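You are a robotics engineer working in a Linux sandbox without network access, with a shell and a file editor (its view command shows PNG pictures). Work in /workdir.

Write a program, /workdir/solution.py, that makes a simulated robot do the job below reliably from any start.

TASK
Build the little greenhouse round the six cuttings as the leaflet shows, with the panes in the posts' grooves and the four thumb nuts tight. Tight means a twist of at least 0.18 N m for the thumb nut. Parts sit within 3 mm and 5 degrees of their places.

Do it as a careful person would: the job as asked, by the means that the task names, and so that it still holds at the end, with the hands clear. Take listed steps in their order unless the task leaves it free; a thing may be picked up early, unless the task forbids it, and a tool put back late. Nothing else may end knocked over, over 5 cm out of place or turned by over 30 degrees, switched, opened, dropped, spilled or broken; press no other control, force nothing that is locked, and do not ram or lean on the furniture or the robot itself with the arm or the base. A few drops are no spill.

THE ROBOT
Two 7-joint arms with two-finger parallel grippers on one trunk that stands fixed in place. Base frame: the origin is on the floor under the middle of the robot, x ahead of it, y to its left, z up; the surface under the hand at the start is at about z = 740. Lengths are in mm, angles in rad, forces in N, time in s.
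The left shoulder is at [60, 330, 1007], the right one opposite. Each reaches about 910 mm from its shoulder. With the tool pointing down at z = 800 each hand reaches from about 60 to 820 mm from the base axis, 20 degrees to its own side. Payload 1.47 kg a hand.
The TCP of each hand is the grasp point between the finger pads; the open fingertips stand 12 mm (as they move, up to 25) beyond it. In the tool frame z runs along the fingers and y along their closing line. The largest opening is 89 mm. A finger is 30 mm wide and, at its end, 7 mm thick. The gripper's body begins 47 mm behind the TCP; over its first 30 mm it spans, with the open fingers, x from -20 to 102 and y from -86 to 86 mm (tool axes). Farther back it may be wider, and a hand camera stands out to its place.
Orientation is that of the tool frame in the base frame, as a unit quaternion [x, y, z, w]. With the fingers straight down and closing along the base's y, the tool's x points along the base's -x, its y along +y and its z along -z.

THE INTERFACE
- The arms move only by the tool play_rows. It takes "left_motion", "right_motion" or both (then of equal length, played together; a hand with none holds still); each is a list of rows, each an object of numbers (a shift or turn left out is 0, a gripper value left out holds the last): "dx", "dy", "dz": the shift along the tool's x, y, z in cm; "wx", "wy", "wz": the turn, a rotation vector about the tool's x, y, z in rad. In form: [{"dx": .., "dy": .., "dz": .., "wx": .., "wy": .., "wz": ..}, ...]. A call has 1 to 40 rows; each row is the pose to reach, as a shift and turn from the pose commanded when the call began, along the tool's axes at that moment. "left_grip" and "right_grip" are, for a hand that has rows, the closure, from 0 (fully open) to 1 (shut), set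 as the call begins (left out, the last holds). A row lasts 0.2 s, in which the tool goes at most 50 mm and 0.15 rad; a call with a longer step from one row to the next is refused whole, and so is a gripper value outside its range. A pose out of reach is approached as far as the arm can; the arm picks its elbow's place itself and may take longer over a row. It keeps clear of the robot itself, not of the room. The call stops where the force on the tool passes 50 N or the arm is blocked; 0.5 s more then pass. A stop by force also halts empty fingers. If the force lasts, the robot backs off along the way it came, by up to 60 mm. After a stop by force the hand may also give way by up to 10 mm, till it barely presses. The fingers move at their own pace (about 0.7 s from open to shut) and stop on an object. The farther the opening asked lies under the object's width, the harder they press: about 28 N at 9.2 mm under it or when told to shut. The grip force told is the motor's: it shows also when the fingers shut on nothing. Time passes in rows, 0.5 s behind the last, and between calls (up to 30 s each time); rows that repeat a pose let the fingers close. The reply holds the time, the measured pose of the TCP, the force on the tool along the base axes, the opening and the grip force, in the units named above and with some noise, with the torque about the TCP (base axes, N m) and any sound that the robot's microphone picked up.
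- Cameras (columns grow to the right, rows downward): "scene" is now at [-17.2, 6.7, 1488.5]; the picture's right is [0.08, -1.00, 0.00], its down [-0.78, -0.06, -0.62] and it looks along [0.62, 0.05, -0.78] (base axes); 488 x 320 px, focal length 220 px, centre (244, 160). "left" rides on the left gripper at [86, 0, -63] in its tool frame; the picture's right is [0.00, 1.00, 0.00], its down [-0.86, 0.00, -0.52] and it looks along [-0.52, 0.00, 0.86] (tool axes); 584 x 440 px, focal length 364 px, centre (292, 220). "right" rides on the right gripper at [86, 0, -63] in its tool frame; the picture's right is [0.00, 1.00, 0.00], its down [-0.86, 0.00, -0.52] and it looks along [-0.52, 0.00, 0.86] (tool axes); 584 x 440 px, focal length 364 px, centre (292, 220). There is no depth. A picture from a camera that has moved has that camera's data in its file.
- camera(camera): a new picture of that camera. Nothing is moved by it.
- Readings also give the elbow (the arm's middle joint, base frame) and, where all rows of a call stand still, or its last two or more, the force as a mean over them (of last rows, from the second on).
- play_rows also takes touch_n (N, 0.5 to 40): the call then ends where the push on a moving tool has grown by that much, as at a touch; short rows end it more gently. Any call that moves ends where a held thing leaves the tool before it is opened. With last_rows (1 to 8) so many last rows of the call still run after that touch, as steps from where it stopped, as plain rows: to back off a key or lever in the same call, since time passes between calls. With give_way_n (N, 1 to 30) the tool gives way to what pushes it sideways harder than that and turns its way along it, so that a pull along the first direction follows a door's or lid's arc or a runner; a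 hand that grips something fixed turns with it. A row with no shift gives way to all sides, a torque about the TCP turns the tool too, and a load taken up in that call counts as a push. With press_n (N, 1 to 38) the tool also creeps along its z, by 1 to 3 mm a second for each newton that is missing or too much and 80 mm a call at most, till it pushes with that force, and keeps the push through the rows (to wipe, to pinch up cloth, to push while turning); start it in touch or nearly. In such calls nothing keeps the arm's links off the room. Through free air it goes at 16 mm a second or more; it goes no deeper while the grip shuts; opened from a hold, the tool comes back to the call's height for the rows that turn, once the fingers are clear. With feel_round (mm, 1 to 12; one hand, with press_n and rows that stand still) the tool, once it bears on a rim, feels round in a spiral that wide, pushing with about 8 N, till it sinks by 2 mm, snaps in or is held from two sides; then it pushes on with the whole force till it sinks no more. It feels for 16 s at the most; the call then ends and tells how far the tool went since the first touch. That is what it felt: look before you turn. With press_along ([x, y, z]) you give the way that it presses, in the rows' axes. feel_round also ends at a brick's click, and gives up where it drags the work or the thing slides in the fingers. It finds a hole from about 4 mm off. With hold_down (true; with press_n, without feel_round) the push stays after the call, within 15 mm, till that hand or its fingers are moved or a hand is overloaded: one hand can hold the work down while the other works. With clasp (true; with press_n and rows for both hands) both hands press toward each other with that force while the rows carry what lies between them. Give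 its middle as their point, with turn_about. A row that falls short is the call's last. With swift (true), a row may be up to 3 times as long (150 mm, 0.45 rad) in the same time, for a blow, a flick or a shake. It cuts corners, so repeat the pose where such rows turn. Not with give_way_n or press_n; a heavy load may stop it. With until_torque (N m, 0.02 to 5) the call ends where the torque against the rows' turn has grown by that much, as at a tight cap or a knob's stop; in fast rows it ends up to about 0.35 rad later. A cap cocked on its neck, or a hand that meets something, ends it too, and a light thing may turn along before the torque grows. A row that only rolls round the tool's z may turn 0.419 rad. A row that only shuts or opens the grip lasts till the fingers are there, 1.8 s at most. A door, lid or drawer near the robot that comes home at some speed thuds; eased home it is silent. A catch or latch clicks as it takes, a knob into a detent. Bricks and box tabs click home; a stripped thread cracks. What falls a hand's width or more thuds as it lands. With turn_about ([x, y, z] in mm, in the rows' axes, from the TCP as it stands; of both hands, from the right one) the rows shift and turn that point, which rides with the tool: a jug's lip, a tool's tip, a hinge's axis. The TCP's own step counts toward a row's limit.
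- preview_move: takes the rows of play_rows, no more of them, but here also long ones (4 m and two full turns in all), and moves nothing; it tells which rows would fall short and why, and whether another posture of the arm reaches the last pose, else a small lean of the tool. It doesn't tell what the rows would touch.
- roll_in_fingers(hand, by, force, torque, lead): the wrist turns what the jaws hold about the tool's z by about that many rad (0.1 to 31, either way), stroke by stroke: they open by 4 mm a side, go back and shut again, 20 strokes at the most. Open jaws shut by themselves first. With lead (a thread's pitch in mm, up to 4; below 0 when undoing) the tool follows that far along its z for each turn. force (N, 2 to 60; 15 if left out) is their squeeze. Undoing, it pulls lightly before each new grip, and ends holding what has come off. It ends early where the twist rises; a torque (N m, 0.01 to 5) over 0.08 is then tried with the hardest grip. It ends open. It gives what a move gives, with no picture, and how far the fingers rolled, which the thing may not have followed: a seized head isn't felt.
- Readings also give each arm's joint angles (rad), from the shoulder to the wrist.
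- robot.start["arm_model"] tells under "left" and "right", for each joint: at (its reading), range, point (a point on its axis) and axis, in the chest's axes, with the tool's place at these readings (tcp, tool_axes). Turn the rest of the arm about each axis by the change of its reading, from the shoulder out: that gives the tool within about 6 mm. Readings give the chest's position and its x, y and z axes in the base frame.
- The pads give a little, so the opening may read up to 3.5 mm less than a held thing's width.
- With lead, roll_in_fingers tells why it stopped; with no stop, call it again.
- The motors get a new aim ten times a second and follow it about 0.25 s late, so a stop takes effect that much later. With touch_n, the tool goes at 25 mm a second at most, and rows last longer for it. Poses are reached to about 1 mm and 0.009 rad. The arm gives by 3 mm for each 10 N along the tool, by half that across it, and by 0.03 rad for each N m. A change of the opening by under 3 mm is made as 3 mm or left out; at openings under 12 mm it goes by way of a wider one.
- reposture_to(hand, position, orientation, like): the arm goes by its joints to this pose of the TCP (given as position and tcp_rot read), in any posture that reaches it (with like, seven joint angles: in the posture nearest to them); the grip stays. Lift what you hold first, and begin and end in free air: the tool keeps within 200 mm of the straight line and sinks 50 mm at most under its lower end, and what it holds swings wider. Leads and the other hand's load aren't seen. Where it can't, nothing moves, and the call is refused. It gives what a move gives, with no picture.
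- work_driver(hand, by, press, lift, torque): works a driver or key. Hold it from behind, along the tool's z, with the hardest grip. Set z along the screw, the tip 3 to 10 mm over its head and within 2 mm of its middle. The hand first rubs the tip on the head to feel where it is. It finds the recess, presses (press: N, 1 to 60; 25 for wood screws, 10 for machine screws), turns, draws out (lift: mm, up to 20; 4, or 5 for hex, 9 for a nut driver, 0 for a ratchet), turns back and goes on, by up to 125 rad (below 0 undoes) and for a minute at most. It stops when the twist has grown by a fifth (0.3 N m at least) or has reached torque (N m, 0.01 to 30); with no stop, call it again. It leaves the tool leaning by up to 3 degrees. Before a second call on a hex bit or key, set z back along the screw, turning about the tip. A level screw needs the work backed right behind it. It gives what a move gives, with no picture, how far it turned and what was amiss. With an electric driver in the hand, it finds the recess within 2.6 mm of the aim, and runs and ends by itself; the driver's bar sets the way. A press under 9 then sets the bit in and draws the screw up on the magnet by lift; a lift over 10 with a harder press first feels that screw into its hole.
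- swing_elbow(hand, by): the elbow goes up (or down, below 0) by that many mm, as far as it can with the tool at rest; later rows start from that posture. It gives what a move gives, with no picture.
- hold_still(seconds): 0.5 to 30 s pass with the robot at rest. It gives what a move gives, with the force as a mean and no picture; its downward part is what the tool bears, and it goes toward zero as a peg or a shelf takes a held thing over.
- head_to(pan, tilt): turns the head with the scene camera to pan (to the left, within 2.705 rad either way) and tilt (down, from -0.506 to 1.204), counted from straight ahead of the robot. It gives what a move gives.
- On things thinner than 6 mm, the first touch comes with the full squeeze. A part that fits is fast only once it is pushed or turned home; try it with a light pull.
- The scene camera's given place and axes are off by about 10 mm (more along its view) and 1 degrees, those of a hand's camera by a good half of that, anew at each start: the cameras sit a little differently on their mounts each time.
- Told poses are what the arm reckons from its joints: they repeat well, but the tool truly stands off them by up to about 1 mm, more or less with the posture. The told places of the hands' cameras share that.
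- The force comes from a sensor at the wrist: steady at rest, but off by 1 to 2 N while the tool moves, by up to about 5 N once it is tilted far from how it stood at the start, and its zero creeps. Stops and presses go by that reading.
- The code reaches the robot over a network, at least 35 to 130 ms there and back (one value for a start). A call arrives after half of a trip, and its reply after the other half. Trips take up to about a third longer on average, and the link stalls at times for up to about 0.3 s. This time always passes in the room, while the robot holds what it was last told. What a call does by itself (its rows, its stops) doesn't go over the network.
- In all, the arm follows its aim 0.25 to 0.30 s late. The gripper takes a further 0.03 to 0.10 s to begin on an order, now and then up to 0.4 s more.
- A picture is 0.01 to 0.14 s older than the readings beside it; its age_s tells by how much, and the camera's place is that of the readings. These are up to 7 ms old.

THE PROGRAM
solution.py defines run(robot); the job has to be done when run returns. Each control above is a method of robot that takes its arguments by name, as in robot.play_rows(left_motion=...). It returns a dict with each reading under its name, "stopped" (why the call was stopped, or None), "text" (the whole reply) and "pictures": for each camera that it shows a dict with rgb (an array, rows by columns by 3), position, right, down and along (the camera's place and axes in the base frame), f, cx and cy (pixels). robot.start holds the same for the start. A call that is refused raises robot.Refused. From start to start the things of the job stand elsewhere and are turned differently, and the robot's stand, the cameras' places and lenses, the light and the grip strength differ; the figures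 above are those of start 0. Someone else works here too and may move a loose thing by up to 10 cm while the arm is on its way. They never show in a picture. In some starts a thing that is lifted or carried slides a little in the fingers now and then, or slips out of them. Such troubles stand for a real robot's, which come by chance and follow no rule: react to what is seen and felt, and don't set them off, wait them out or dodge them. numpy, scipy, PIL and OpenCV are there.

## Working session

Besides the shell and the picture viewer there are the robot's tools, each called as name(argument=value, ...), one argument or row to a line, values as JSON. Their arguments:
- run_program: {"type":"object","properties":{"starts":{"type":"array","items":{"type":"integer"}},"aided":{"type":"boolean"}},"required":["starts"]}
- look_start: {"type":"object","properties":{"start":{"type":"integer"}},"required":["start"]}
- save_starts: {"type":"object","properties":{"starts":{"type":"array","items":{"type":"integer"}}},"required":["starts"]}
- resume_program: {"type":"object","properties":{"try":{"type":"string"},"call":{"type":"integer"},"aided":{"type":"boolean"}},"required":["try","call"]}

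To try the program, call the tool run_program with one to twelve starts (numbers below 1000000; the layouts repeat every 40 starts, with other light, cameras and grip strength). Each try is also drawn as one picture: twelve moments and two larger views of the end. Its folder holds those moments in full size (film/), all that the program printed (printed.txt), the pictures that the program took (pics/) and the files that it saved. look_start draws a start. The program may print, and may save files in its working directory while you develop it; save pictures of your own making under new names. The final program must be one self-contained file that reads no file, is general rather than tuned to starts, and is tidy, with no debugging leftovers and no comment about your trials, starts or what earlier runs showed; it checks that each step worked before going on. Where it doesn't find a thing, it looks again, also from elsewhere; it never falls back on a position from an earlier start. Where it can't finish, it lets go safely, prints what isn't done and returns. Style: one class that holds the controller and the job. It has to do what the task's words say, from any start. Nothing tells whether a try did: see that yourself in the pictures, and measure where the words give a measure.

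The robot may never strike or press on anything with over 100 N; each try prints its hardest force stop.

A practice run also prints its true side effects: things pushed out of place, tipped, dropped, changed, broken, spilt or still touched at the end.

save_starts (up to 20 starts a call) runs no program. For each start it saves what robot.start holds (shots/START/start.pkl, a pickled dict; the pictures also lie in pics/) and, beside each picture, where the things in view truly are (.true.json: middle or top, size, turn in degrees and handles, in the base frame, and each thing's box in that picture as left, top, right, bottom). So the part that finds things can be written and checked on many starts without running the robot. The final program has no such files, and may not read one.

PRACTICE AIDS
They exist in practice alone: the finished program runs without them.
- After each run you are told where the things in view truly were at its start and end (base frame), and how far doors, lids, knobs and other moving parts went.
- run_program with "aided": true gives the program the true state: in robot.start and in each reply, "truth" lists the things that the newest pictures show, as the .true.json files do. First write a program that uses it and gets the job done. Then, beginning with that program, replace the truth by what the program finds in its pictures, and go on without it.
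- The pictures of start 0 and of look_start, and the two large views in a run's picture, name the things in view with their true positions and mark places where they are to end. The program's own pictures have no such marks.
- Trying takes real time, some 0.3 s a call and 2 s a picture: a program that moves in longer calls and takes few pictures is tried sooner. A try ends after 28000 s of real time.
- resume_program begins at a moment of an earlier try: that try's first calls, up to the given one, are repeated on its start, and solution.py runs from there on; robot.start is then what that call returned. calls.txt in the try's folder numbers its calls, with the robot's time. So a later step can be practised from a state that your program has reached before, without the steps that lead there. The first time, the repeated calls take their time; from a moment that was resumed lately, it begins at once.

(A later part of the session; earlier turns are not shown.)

```bash
cd /workdir; cat src/c_sight.py
```

```text
# ---------------------------------------------------------------- pictures

def make_view(picture, mount, balance=1.0):
    """A picture with its camera's pose, its gradients and the fingers that stand in it."""
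    told = at(*picture['position'])
    axes = np.array([picture['right'], picture['down'], picture['along']]).T
    told[:3, :3] = Rotation.from_matrix(axes).as_matrix()
    image = cv2.GaussianBlur(np.asarray(picture['rgb'], np.float32), (0, 0), 0.7) * np.float32(balance)
    return SimpleNamespace(image=image, told=told, pose=told @ mount, f=float(picture['f']), fingers=solid(),
                           centre=np.array([picture['cx'], picture['cy']]) - 0.5, slopes=slopes(image))


def slopes(image):
    return [cv2.Sobel(image, cv2.CV_32F, dx, 1 - dx, scale=0.125) for dx in (1, 0)]


def project(view, points):
    """Pixels and depths of points."""
    q = (points - view.pose[:3, 3]) @ view.pose[:3, :3]
    depth = np.maximum(q[..., 2], 1.0)
    return q[..., :2] / depth[..., None] * view.f + view.centre, depth


def in_frame(view, pixels, border=3):
    return ((pixels > border) & (pixels < np.array(view.image.shape[1::-1]) - 1 - border)).all(-1)


def sample(image, pixels):
    pixels = np.asarray(pixels, np.float32)
    return cv2.remap(image, pixels[..., 0], pixels[..., 1], cv2.INTER_LINEAR)


def facing(eye, edges, T):
    """Edge samples as seen from the eye: places, directions, ways out of the part, and which show."""
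    sight = unit(carry(inv(T), eye) - edges[:, :3])
    along, face, other, radius = edges[:, 3:6], edges[:, 6:9], edges[:, 9:12], edges[:, 12:13]
    flank = unit(np.cross(along, sight)) * radius
    shown = np.where(radius[:, 0] == 0, np.maximum(dot(face, sight), dot(other, sight)) > 0.03,
                     np.minimum(dot(face, flank), dot(other, flank)) >= 0)
    out = np.where(radius == 0, np.cross(along, face) * np.sign(dot(np.cross(along, face), other))[:, None], flank)
    out = np.where((radius == 0) & (dot(face, sight)[:, None] < 0), face, out)
    turn = T[:3, :3].T
    return carry(T, edges[:, :3] + flank), along @ turn, out @ turn, shown & (abs(dot(along, sight)) < 0.99)


def find_edges(view, edges, T, blockers, reach):
    """For the edge samples in sight: where the picture has edges within reach px across them."""
    eye = view.pose[:3, 3]
    points, along, out, shown = facing(eye, edges, T)
    pixels, depth = project(view, points)
    shown &= in_frame(view, pixels) & (depth > 25)
    shown[shown] = ~hidden(eye, points[shown], joined(blockers, view.fingers), 1.2)
    if not shown.any():
        return None
    points, pixels = points[shown], pixels[shown]
    along, out = (unit(project(view, points + 0.1 * way[shown])[0] - pixels) for way in (along, out))
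    across = along[:, ::-1] * (-1, 1)
    across[dot(across, out) < 0] *= -1
    offsets = np.arange(-reach - 0.5, reach + 0.6, 0.5)
    grid = pixels[:, None] + across[:, None] * offsets[:, None]
    gx, gy = (sum(sample(g, grid + k * along[:, None]) for k in (-1, 0, 1)) / 3 for g in view.slopes)
    rise, drift = (gx * way[:, None, :1] + gy * way[:, None, 1:] for way in (across, along))
    steep = norm(rise, axis=2)
    fits = (edges[shown, 13:] == 0) | (rise.sum(2) < 0) | (rise[..., 0] < rise[..., 1] - 0.1 * steep)
    fits &= (steep > 2.0) & (steep > 1.5 * norm(drift, axis=2))
    a, b, c = steep[:, :-2], steep[:, 1:-1], steep[:, 2:]
    where = offsets[1:-1] + 0.25 * (a - c) / np.minimum(a - 2 * b + c, -1e-6)
    return SimpleNamespace(view=view, local=carry(inv(T), points), across=across, shown=shown,
                           found=dot(pixels, across)[:, None] + where,
                           strength=(fits[:, 1:-1] & (b > a) & (b >= c)) * b / (b + 5.0))


def fit(views, edges, T, slack, blockers, reaches_px=(8, 5, 3, 2), prior=None):
    """The pose near T at which the edges lie on the pictures' edges, and the share of them that do.

    slack is how far the pose may be from the prior, along (mm) and about (degrees) its own axes.
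    """
    prior = T if prior is None else prior
    stiffness = np.diag(1 / (np.array(slack) * np.repeat([1, np.pi / 180], 3)) ** 2)
    hits = total = 0
    for reach in reaches_px:
        sights = [s for s in (find_edges(view, edges, T, blockers, reach) for view in views) if s]
        for scale in np.linspace(0.5, 0.25, 4) * reach:
            off = inv(prior) @ T
            normal, pull = stiffness.copy(), stiffness @ np.r_[off[:3, 3], turn_of(off)]
            hits = total = 0
            for s in sights:
                pixels, depth = project(s.view, carry(T, s.local))
                misses = dot(pixels, s.across)[:, None] - s.found
                weights = s.strength / (1 + (misses / scale) ** 2) ** 2
                best = np.arange(len(misses)), weights.argmax(1)
                miss, weight = misses[best], weights[best]
                rate = np.c_[s.across * s.view.f, -dot(s.across, pixels - s.view.centre)] / depth[:, None]
                rate = rate @ s.view.pose[:3, :3].T @ T[:3, :3]
                rate = np.c_[rate, np.cross(s.local, rate)]
                normal += rate.T @ (rate * weight[:, None])
                pull += rate.T @ (weight * miss)
                hits += (s.strength[best] * (abs(miss) < 1.0)).sum()
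                total += len(miss)
            change = -np.linalg.solve(normal, pull)
            T = T @ step(change[:3], change[3:])
    return T, hits / max(total, 20)


def fit_seated(views, sort, goal, blockers):
    """The pose of a part that is in or just over its place, and its support."""
    slack = (0.5, 0.5, 4, 1, 1, 3) if sort is NUT else (1.5, 1.5, 4, 3, 3, 5)
    fits = [fit(views, sort.edges, goal @ at(z=z), slack, blockers, (5, 3, 2)) for z in (0, 4, 8, 12)]
    return max(fits, key=lambda found: found[1] - 0.005 * apart(found[0], goal))


def turned_over(views, T, blockers):
    """The pose of a nut that shows its hole and collar the other way round than in the pose T; else None."""
    def score(pose):
        sights = [find_edges(view, NUT_MARKS, pose, joined(blockers, moved(pose, NUT_CORE)), 2) for view in views]
        return sum((s.strength.max(1) - 0.3).sum() for s in sights if s)

    T = fit(views, NUT_RIM, T, (4, 4, 3, 4, 4, 4), blockers, (12, 8, 5, 3, 2))[0]
    log('  way up', tilt_of(T), score(T), score(T @ NUT_OVER))  #D
    return T @ NUT_OVER if score(T @ NUT_OVER) > max(score(T), 0) + 4 else None


def sits(off):
    """Whether a part that is off its place by this pose counts as seated."""
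    return norm(off[:3, 3]) < 2.8 and np.degrees(norm(turn_of(off))) < 4


def fit_held(view, sort, in_hand, slack):
    """The pose in the tool's frame at which a held part shows best, if it has slid or turned or not."""
    edges, fits = carried(in_hand, sort.edges), []
    down = -view.tool[2, :3]
    for drop, turn in itertools.product(range(0, sort.slide, 4) if slack[2] > 1 else (0,), (0, 5, -5) if slack[4] > 2 else (0,)):
        start = view.tool @ at(*(drop * down)) @ rot('y', turn)
        T, support = fit([view], edges, start, slack, solid(), (8, 5, 3, 2), view.tool)
        fits.append((support * (0.93 - 0.003 * drop if drop or turn else 1), inv(view.tool) @ T @ in_hand))
    return max(fits, key=lambda found: found[0])[::-1]


def pane_end(tool, sort, in_hand):
    """The bottom and the top corner of the held pane's end by the camera, and the way out of that end."""
    side = np.sign(in_hand[0, 0])
    corners = [(side * (sort.solid[0, 4, 0] + 0.2), 0, z) for z in (2.5, sort.top - 2.8)]
    return carry(tool @ in_hand, corners), side * (tool @ in_hand)[:3, 0]


def fit_pane_end(view, sort, in_hand):
    """The pose in the tool's frame at which both corners of a held pane's end show best over the plain board.

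    The bottom corner is the tip of a narrow strip, the top corner a step in colour along that strip.
    """
    logs = cv2.blur(np.log(view.image + 8), (3, 3))
    strip = logs - (np.roll(logs, 8, 1) + np.roll(logs, -8, 1)) / 2
    steps, ends = (norm(np.roll(image, 2, 0) - np.roll(image, -2, 0), axis=2) for image in (logs, strip))
    tips = np.minimum(steps, ends) / (1 + (norm(np.roll(strip, 3, 0), axis=2) / 0.07) ** 2)
    corners, out = pane_end(at(), sort, in_hand)
    turns = np.array(list(itertools.product(np.arange(-7, 7.1, 0.5), np.arange(-9, 9.1, 0.2))))
    slides = np.array(list(itertools.product(np.arange(-3.5, 3.6, 0.5), (-1, -0.5, 0, 0.5, *range(1, 10)))))
    poses = np.array([about(20 * UP, rot('x', tilt)) @ rot('y', turn) for tilt, turn in turns])
    shifts, shown = slides[:, :1] * out - slides[:, 1:] * in_hand[:3, 2], []
    for corner, image in zip(corners, (tips, cv2.blur(steps, (3, 1)))):
        pixels = project(view, carry(view.tool, (poses[:, :3] @ np.r_[corner, 1])[:, None] + shifts))[0]
        contrast = sample(image, pixels) * in_frame(view, pixels, 5)
        shown.append(contrast / (contrast + 0.15))
    doubts = (0.03 * (turns / (2, 2.5)) ** 2 + 0.35 * np.minimum((turns / 1.5) ** 2, 1)).sum(1)[:, None]
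    doubts = doubts + 0.03 * ((slides / (1.3, 4)) ** 2).sum(1) + 0.3 * (slides[:, 1] > 1)
    i, j = np.unravel_index(np.argmax(np.log(np.add(shown, 0.02)).sum(0) - doubts), doubts.shape)
    return at(*shifts[j]) @ poses[i] @ in_hand, min(shown[0][i, j], shown[1][i, j])


def chroma(image):
    """Log ratios of red to green and of green to blue."""
    logs = np.log(image + 8.0)
    return logs[..., 0] - logs[..., 1], logs[..., 1] - logs[..., 2]


def white_balance(views, base):
    """Gains for red, green and blue that give the board round the base its own colour."""
    points = carry(base, [(x, y, 0) for x in range(-180, 140, 10) for y in range(-220, 221, 10) if abs(y) > 140 or x < -110])
    colours = []
    for view in views:
        pixels = project(view, points)[0]
        colours.append(sample(view.image, pixels[None])[0, in_frame(view, pixels)])
    red, yellow = np.median(chroma(np.vstack(colours)), axis=1) - BOARD_CHROMA
    return np.exp(1.08 * np.array([-red, 0, yellow], np.float32))


def plan_view(view, image, corner, size, pitch):
    """The image laid on a level plane: row i and column j lie at corner + pitch * (i, j, 0)."""
    camera = np.array([[view.f, 0, view.centre[0]], [0, view.f, view.centre[1]], [0, 0, 1]])
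    plane = np.array([[0, pitch, 0], [pitch, 0, 0], corner - view.pose[:3, 3]]).T
    return cv2.warpPerspective(image, camera @ view.pose[:3, :3].T @ plane, (int(size[1]), int(size[0])),
                               flags=cv2.INTER_LINEAR | cv2.WARP_INVERSE_MAP)


def blank_out(mask, pixels):
    cv2.fillConvexPoly(mask, cv2.convexHull(np.clip(pixels, -5000, 5000).astype(np.int32, order='C')), 0)


def clear_mask(view, boxes=solid()):
    """1 where the picture is covered neither by the hand's own fingers nor by the boxes."""
    mask = np.ones(view.image.shape[:2], np.float32)
    for corners in corners_of(shrunk(joined(view.fingers, boxes), -2)):
        pixels, depth = project(view, corners)
        if depth.max() > 20:
            blank_out(mask, pixels)
    return mask


def open_ground(view, blockers, corner, size, pitch):
    """1 where no blocker stands between the camera and a level plane, which is laid out as in plan_view."""
    mask, eye = np.ones(np.int32(size), np.float32), view.pose[:3, 3]
    for corners in corners_of(blockers):
        if corners[:, 2].max() > corner[2]:
            stretch = (eye[2] - corner[2]) / np.clip(eye[2] - corners[:, 2:], 20, eye[2] - corner[2])
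            blank_out(mask, (eye + (corners - eye) * stretch - corner)[:, 1::-1] / pitch)
    return mask


def match_top(views, edges, z, low, high, turns, pitch):
    """Yields for each turn how well the level edges fit at each place between low and high."""
    size = np.ceil((np.array(high) - low) / pitch)
    corner = np.array([*low, z])
    field, cover = 0, 0
    for view in views:
        gx, gy = slopes(plan_view(view, view.image, corner, size, pitch))
        seen = cv2.erode(plan_view(view, clear_mask(view), corner, size, pitch), np.ones((5, 5))) > 0.99
        field = field + seen * ((gy + 1j * gx) ** 2).sum(2) / ((gx ** 2 + gy ** 2).sum(2) + 60)
        cover = cover + seen
    field = field / np.maximum(cover, min(len(views), 2))
    field = [cv2.GaussianBlur(part.astype(np.float32), (0, 0), 0.8) for part in (field.real, field.imag)]
    points, along = edges[:, 0] + 1j * edges[:, 1], edges[:, 3] + 1j * edges[:, 4]
    half = int(abs(points).max() / pitch) + 2
    for turn in np.exp(1j * np.radians(turns)):
        kernel = np.zeros((2 * half + 1,) * 2, complex)
        cells = np.round(points * turn / pitch)
        np.add.at(kernel, (cells.real.astype(int) + half, cells.imag.astype(int) + half), -(along * turn) ** 2)
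        yield sum(cv2.filter2D(f, -1, k, borderType=cv2.BORDER_CONSTANT) for f, k in zip(field, (kernel.real, kernel.imag)))


def peaks(score, count, radius):
    """The highest cells of a map that lie at least radius cells apart."""
    score = score.astype(np.float32)
    for _ in range(count):
        i, j = np.unravel_index(score.argmax(), score.shape)
        if score[i, j] <= 0:
            return
        yield i, j
        cv2.circle(score, (int(j), int(i)), int(radius), 0, -1)


def top_guesses(views, edges, low, high, turns, pitch, count, floor=BOARD_Z):
    """Upright poses on a floor at which the outlines of the part's upward faces show best."""
    level = edges[(edges[:, 8] == 1) & (edges[:, 5] == 0)]
    faces = [match_top(views, level[level[:, 2] == z], floor + z, low, high, turns, pitch) for z in np.unique(level[:, 2])]
    best, best_turn = np.float32(-np.inf), np.int16(0)
    for turn, score in zip(turns, map(sum, zip(*faces))):
        best, best_turn = np.maximum(score, best), np.where(score > best, np.int16(turn), best_turn)
    return [at(low[0] + i * pitch, low[1] + j * pitch, floor) @ rot('z', float(best_turn[i, j]))
            for i, j in peaks(best, count, 20 / pitch)]


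def colour_mask(view, colour):
    """How much each pixel looks like that colour, from 0 to 1, with a half where it can't be told."""
    red, yellow = chroma(view.image)
    pot, white = np.minimum(red - 0.2, red - yellow + 0.03), np.minimum(red + 0.05, 0.12 - np.maximum(red, yellow))
    like = {'board': lambda: np.minimum(-0.02 - red, 0.06 - yellow),
            'pot': lambda: pot,
            'clay': lambda: np.minimum(red - 0.25, red - yellow - 0.08),
            'soil': lambda: np.maximum(np.minimum(pot, 0.1 - red + yellow), np.minimum(white, 0)),
            'brass': lambda: np.where(view.image[..., 1] > 245, 0, np.minimum(yellow - red - 0.3, yellow - 0.45))}[colour]()
    return np.clip(0.5 + 10 * like, 0, 1).astype(np.float32)


def colour_map(views, colour, corner, size, pitch, known=solid(), blockers=solid()):
    """The share of the views that show the colour at each place of a level plane, known things and hidden places aside."""
    total = cover = 0
    for view in views:
        clear, seen = clear_mask(view, known), open_ground(view, blockers, corner, size, pitch)
        total = total + seen * plan_view(view, colour_mask(view, colour) * clear, corner, size, pitch)
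        cover = cover + seen * plan_view(view, clear, corner, size, pitch)
    return total / np.maximum(cover, 1)


def colour_guesses(views, sort, low, high, known, blockers, floors=(0,)):
    """Places between low and high, on one of the floors, with a spot of the part's colour and size that isn't known."""
    width, pitch, scores = 2 * sort.solid[0, 4, 0], 2.0, []
    corners = [np.array([*low, BOARD_Z + floor + 0.4 * width]) for floor in floors]
    for corner in corners:
        share = colour_map(views, sort.colour, corner, np.ceil((np.array(high) - low) / pitch), pitch, known, blockers)
        near, far = (cv2.GaussianBlur(share, (0, 0), width * spread / pitch) for spread in (0.25, 0.8))
        scores.append(near - far - 0.15)
    places = [corners[np.argmax([score[i, j] for score in scores])] + (i * pitch, j * pitch, 0)
              for i, j in peaks(np.max(scores, 0), 12, 1.3 * width / pitch)]
    return [place for place in places if seeing(views, place)]


def evidence(views, sort, known):
    """For each view and each colour of the part: 1 where the picture has it, -1 where not, 0 where unknown."""
    return [(view, patches, cv2.GaussianBlur((2 * colour_mask(view, colour) - 1) * clear_mask(view, known), (0, 0), 1.5))
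            for view in views for colour, patches in sort.skins.items()]


def coverage(signs, turns, places):
    """For each pose: the area of the part that has the right colour less the rest, and the area in sight."""
    score = area = 0
    for view, patches, sign in signs:
        points, normals = (np.float32(patches[:, k:k + 3] @ turns.transpose(0, 2, 1)) for k in (0, 3))
        points += places[:, None]
        shown = np.maximum(0, np.einsum('hni,hi->hn', normals, unit(view.pose[:3, 3] - places)))
        values = sample(sign, project(view, points)[0])
        score, area = score + dot(shown, values), area + dot(shown, values != 0)
    return score, area


def likeness(signs, T):
    """How well the part's colours show in that pose, from -1 to 1."""
    score, area = coverage(signs, T[None, :3, :3], T[None, :3, 3])
    return score[0] / max(area[0], 100)


def tumble_guesses(signs, sort, place, random):
    """Poses near the place, turned any way, in which the part covers its colours best."""
    middle = sort.top / 2 * UP

    def rate(turns, places):
        return coverage(signs, turns.as_matrix(), places - turns.apply(middle))[0]

    turns, places = Rotation.random(1500, random_state=random), place + random.normal(0, 12, (1500, 3)) * (1, 1, 0.7)
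    place = places[np.argsort(-rate(turns, places))[:20]].mean(0)
    places = place + random.normal(0, 3, (1500, 3))
    for spread in (3.0, 2.0, 1.5, 1.0, 0.6, 0.3, 0.0):
        axes, order, leaders = turns.apply(UP), np.argsort(-rate(turns, places)), []
        while len(order) and len(leaders) < 10:
            leaders.append(order[0])
            order = order[axes[order] @ axes[order[0]] < 0.8]
        again = np.repeat(leaders, 60 if spread else 1)
        jolt = spread * (np.arange(len(again)) % 60 > 0)[:, None]
        turns = Rotation.from_rotvec(0.07 * jolt * random.normal(size=(len(again), 3))) * turns[again]
        places = places[again] + jolt * random.normal(size=(len(again), 3))
    return [step(p, w) @ at(*-middle) for p, w in zip(places[:3], turns[:3].as_rotvec())]


def fit_tumbled(views, sort, place, known, blockers, random):
    """The pose of a part near the place that may lie any way, and how well it shows."""
    signs, fits = evidence(views, sort, known), []
    for T in tumble_guesses(signs, sort, place, random):
        T, support = fit(views, sort.edges, T, (2, 2, 2, 5, 5, 5), blockers, (6, 4, 3, 2))
        fits.append((T, support, likeness(signs, T)))
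    return max(fits, key=lambda found: found[1] + found[2])


def edge_field(view):
    """At each pixel the direction across an edge, with its angle doubled; the clearer the edge, the longer."""
    gx, gy = view.slopes
    field = ((gx + 1j * gy) ** 2).sum(2) / ((gx ** 2 + gy ** 2).sum(2) + 25) * clear_mask(view)
    return cv2.GaussianBlur(np.float32(np.dstack([field.real, field.imag])), (0, 0), 1.5)


def edginess(views, points, ways):
    """For each row of points: how well the views show edges that run these ways there."""
    total = count = 0
    for view in views:
        pixels = project(view, points)[0]
        dx, dy = np.moveaxis(unit(project(view, points + ways)[0] - pixels), -1, 0)
        field = sample(view.field, pixels)
        total = total + field[..., 0] * (dy * dy - dx * dx) - 2 * field[..., 1] * dx * dy
        count = count + in_frame(view, pixels)
    return (total / np.maximum(count, 3)).mean(1)


def segments(view):
    """The rays to both ends of each straight edge in the picture."""
    found = cv2.createLineSegmentDetector().detect(np.clip(view.image.mean(2), 0, 255).astype(np.uint8))[0]
    ends = np.zeros((0, 2, 2)) if found is None else found.reshape(-1, 2, 2)
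    ends = ends[norm(ends[:, 1] - ends[:, 0], axis=1) > 24]
    return unit(np.dstack([(ends - view.centre) / view.f, np.ones((len(ends), 2))]) @ view.pose[:3, :3].T)


def space_lines(views, low, high, known, count):
    """The ends of the clearest straight edges in space between low and high that belong to nothing known."""
    for view in views:
        view.field, view.rays = edge_field(view), segments(view)
    lines, scores, chosen = [np.zeros((0, 2, 3))], [[]], []
    for a, b in itertools.permutations(views, 2):
        eye, other = a.pose[:3, 3], b.pose[:3, 3]
        planes = unit(np.cross(b.rays[:, 0], b.rays[:, 1]))
        depths = (planes @ (other - eye))[:, None] / (np.einsum('iek,jk->ije', a.rays, planes) + 1e-9)
        ends = eye + depths[..., None] * a.rays[:, None]
        sight = unit(ends.mean(2) - other)
        between = dot(np.cross(b.rays[:, 0], sight), np.cross(sight, b.rays[:, 1])) > 0
        ends = ends[between & ((ends > [*low, TABLE_Z - 3]) & (ends < [*high, BOARD_Z + 220])).all((2, 3))]
        lengths = norm(ends[:, 1] - ends[:, 0], axis=1)
        if len(ends):
            points = np.linspace(ends[:, 0], ends[:, 1], 7, axis=1)
            lines.append(ends)
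            scores.append((edginess(views, points, (ends[:, 1:] - ends[:, :1]) / 100) - 0.25) * np.minimum(lengths, 90))
    lines, scores = np.concatenate(lines), np.concatenate(scores)
    for k in np.argsort(-scores)[:1500]:
        dots = solid(*[block(0, 0, z, z, x, y) for x, y, z in np.linspace(*lines[k], 5)])
        if (len(chosen) < count and scores[k] > 0 and (gaps(dots, known, 5) > 3).sum() > 1
                and all(norm(np.cross(lines[k] - a, unit(b - a)), axis=1).max() > 6 for a, b in chosen)):
            chosen.append(lines[k])
    return chosen


def core(sort):
    """The part's solid without the ends of its long sides."""
    return shrunk(sort.solid, 12 * (sort.solid[:, 4:] > 30))


def fallen_guesses(views, sort, low, high, known):
    """Poses of a part between low and high, turned any way, in which its edges run along those in the pictures."""
    turns, guesses = np.array([rot('x', angle) for angle in range(0, 360, 3)]), []
    for a, b in space_lines(views, low, high, known, 12):
        line = step((a + b) / 2, Rotation.align_vectors([b - a], [(1, 0, 0)])[0].as_rotvec())
        poses = np.concatenate([line @ rot('z', way) @ at(x=slide) @ turns @ inv(spine) for way in (0, 180)
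                                for spine, half in sort.spines
                                for slide in np.arange(-half - 3, half + 4, 5) if abs(slide) + norm(b - a) / 2 < half + 9]
                               + [np.zeros((0, 4, 4))])
        poses = poses[bottoms(poses, sort.solid) > TABLE_Z - 6] if len(poses) else poses
        if len(poses):
            axes = poses[:, :3, :3].transpose(0, 2, 1)
            points = sort.wire[:, :3] @ axes + poses[:, None, :3, 3]
            scores = edginess(seeing(views, (a + b) / 2), points, sort.wire[:, 3:6] @ axes)
            free = (k for k in np.argsort(-scores)[:40] if gap(moved(poses[k], core(sort)), known) > -6)
            guesses += [(scores[k], poses[k]) for k in itertools.islice(free, 1) if scores[k] > 0.25]
    return sorted(guesses, key=lambda guess: -guess[0])


def fit_fallen(views, sort, place, known, blockers):
    """The pose of a straight-edged part near the place that may lie any way, and how well it shows."""
    fits = [(at(*place), 0, 0)]
    for score, T in fallen_guesses(views, sort, place[:2] - 130, place[:2] + 130, known)[:5]:
        for turn in range(0, 360, 90 if sort is POST else 360):
            pose, support = fit(views, sort.fallen, righted(sort, T) @ rot('z', turn), (4, 4, 4, 5, 5, 5), blockers)
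            fits += [(pose, support, score)] * bool(gap(moved(pose, core(sort)), known) > -5.5)
    return max(fits, key=lambda found: found[1] + found[2])


def spot_base(view):
    """Rough places of the base in the scene picture: wooden oblongs with the blue board round them."""
    corner, pitch = np.array([300.0, -600.0, BOARD_Z + 12]), 4.0
    warm = plan_view(view, sum(chroma(view.image)), corner, (175, 300), pitch)
    wood, blue = (np.clip(0.5 + 8 * (way * (warm - np.median(warm)) - 0.12), 0, 1) for way in (1, -1))
    inner, outer = (62, 48), (82, 68)
    share = np.prod(inner) / np.prod(outer)
    border = (cv2.blur(blue, outer) - share * cv2.blur(blue, inner)) / (1 - share)
    return [at(corner[0] + i * pitch, corner[1] + j * pitch, BOARD_Z)
            for i, j in peaks(cv2.blur(wood, inner) * border - 0.12, 2, 50)]


def solve_mount(views, sightings):
    """The camera's offset on its mount, from several sightings of the base and from the open fingers.

    Also gives the base's pose and how well the sightings agree, in mm.
    """
    marks = np.array([(x, y, z) for x, y in CORNERS for z in (BASE_TOP, 80)])
    tips = np.array([(0, OPEN / 2, 8), (0, -OPEN / 2, 8)])
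    in_camera = [carry(inv(view.pose) @ T, marks) for view, T in zip(views, sightings)]
    first = levelled(sightings[0], BOARD_Z)
    slack = np.array([7, 7, 7, 0.012, 0.012, 0.012, 100, 100, 0.7, 0.002, 0.002, 1])

    def misses(x, tips_seen):
        mount, places = step(x[:3], x[3:6]), carry(first @ step(x[6:9], x[9:]), marks)
        rows = [np.ravel(carry(view.told @ mount, q) - places) / 1.5 for view, q in zip(views, in_camera)]
        if tips_seen is not None:
            rows.append(np.ravel(carry(LENS @ mount, tips_seen) - tips) / 0.05)
        return np.concatenate([x / slack] + rows)

    best = least_squares(misses, np.zeros(12), x_scale=slack, loss='soft_l1', args=(None,))
    lens = LENS @ step(best.x[:3], best.x[3:6])
    from_tool = [SimpleNamespace(**{**vars(view), 'pose': lens, 'fingers': solid()}) for view in views]
    T, support = fit(from_tool, FINGER_EDGES, at(), (1, 1, 1, 0.3, 0.3, 0.3), solid(), (8, 6, 3, 2))
    if support > 0.5:
        best = least_squares(misses, best.x, x_scale=slack, args=(carry(inv(lens) @ T, tips),))
    return step(best.x[:3], best.x[3:6]), first @ step(best.x[6:9], best.x[9:]), 1.5 * best.fun[12:].std()


def seeing(views, point, count=5):
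    """The nearest views that have the point in clear sight."""
    def clear(view):
        return in_frame(view, project(view, point)[0], 20) and not hidden(view.pose[:3, 3], point[None], view.fingers, 6)[0]
    return sorted(filter(clear, views), key=lambda view: norm(view.pose[:3, 3] - point))[:count]


def standing(views, sort, low, high, known, blockers, strayed):
    """Poses and support of all between low and high that looks like that sort of part standing upright.

    It stands on the board, but a post that has strayed may also stand on the roof or the base.
    """
    count = len(sort.seats) + 4
    if sort is POT or sort is NUT:
        guesses = []
        for place in colour_guesses(views, sort, low, high, known, blockers):
            near, turns = seeing(views, place), range(0, 90, 6) if sort is POT else [0]
            guesses += [T for T in top_guesses(near, sort.signs, place[:2] - 45, place[:2] + 45, turns, 1.0, 2)
                        if norm(T[:2, 3] - place[:2]) < 20]
    elif sort is POST:
        guesses = [T @ rot('z', turn) for floor in ((0, ROOF.top, BASE_TOP) if strayed else (0,))
                   for T in top_guesses(views, sort.signs, low, high, range(0, 90, 8), 1.0, count, BOARD_Z + floor)
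                   for turn in range(0, 360, 90)]
    else:
        guesses = top_guesses(views, sort.signs, low, high, range(0, 180, 2), 2.0, count)
    fits = [fit(seeing(views, middle_of(sort, T)), sort.signs, T, (6, 6, 0.7, 0.3, 0.3, 10), blockers, (5, 3, 2))
            for T in guesses]
    return sorted(fits, key=lambda found: -found[1])


def survey_board(views, base):
    """The board's lowest and highest corner, and the solid that the leaflet behind the base takes up."""
    pitch, corner = 4.0, base[:3, 3] - (400, 700, 0)
    share = colour_map(views, 'board', corner, (200, 350), pitch)
    blue = cv2.morphologyEx((share > 0.5).astype(np.uint8), cv2.MORPH_OPEN, np.ones((5, 5)))
    labels = cv2.connectedComponents(blue, connectivity=4)[1]
    board = labels == np.bincount(labels[50:150, 100:250].ravel())[1:].argmax() + 1
    rows, columns = (np.nonzero(board.sum(axis) > 15)[0] for axis in (1, 0))
    low, high = (corner[:2] + pitch * np.array([rows[k], columns[k]]) for k in (0, -1))
    foot = 125 + np.argmax(share[127:, 150:200].mean(1) < 0.4)
    strip = np.nonzero(board[foot + 5:foot + 12].mean(0) > 0.5)[0]
    right, left = strip[strip < 175].max(initial=100), strip[strip > 175].min(initial=250)
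    leaning = at(corner[0] + pitch * foot, corner[1], BOARD_Z) @ rot('y', LEAFLET_LEAN)
    low[0] = fit(views, brink_edges(), at(low[0], base[1, 3], BOARD_Z), (4, 0.01, 0.3, 0.01, 0.01, 0.3), solid())[0][0, 3]
    return low, high, moved(leaning, solid((-2, 150, pitch * right, pitch * left, -20, LEAFLET_HEIGHT)))
```

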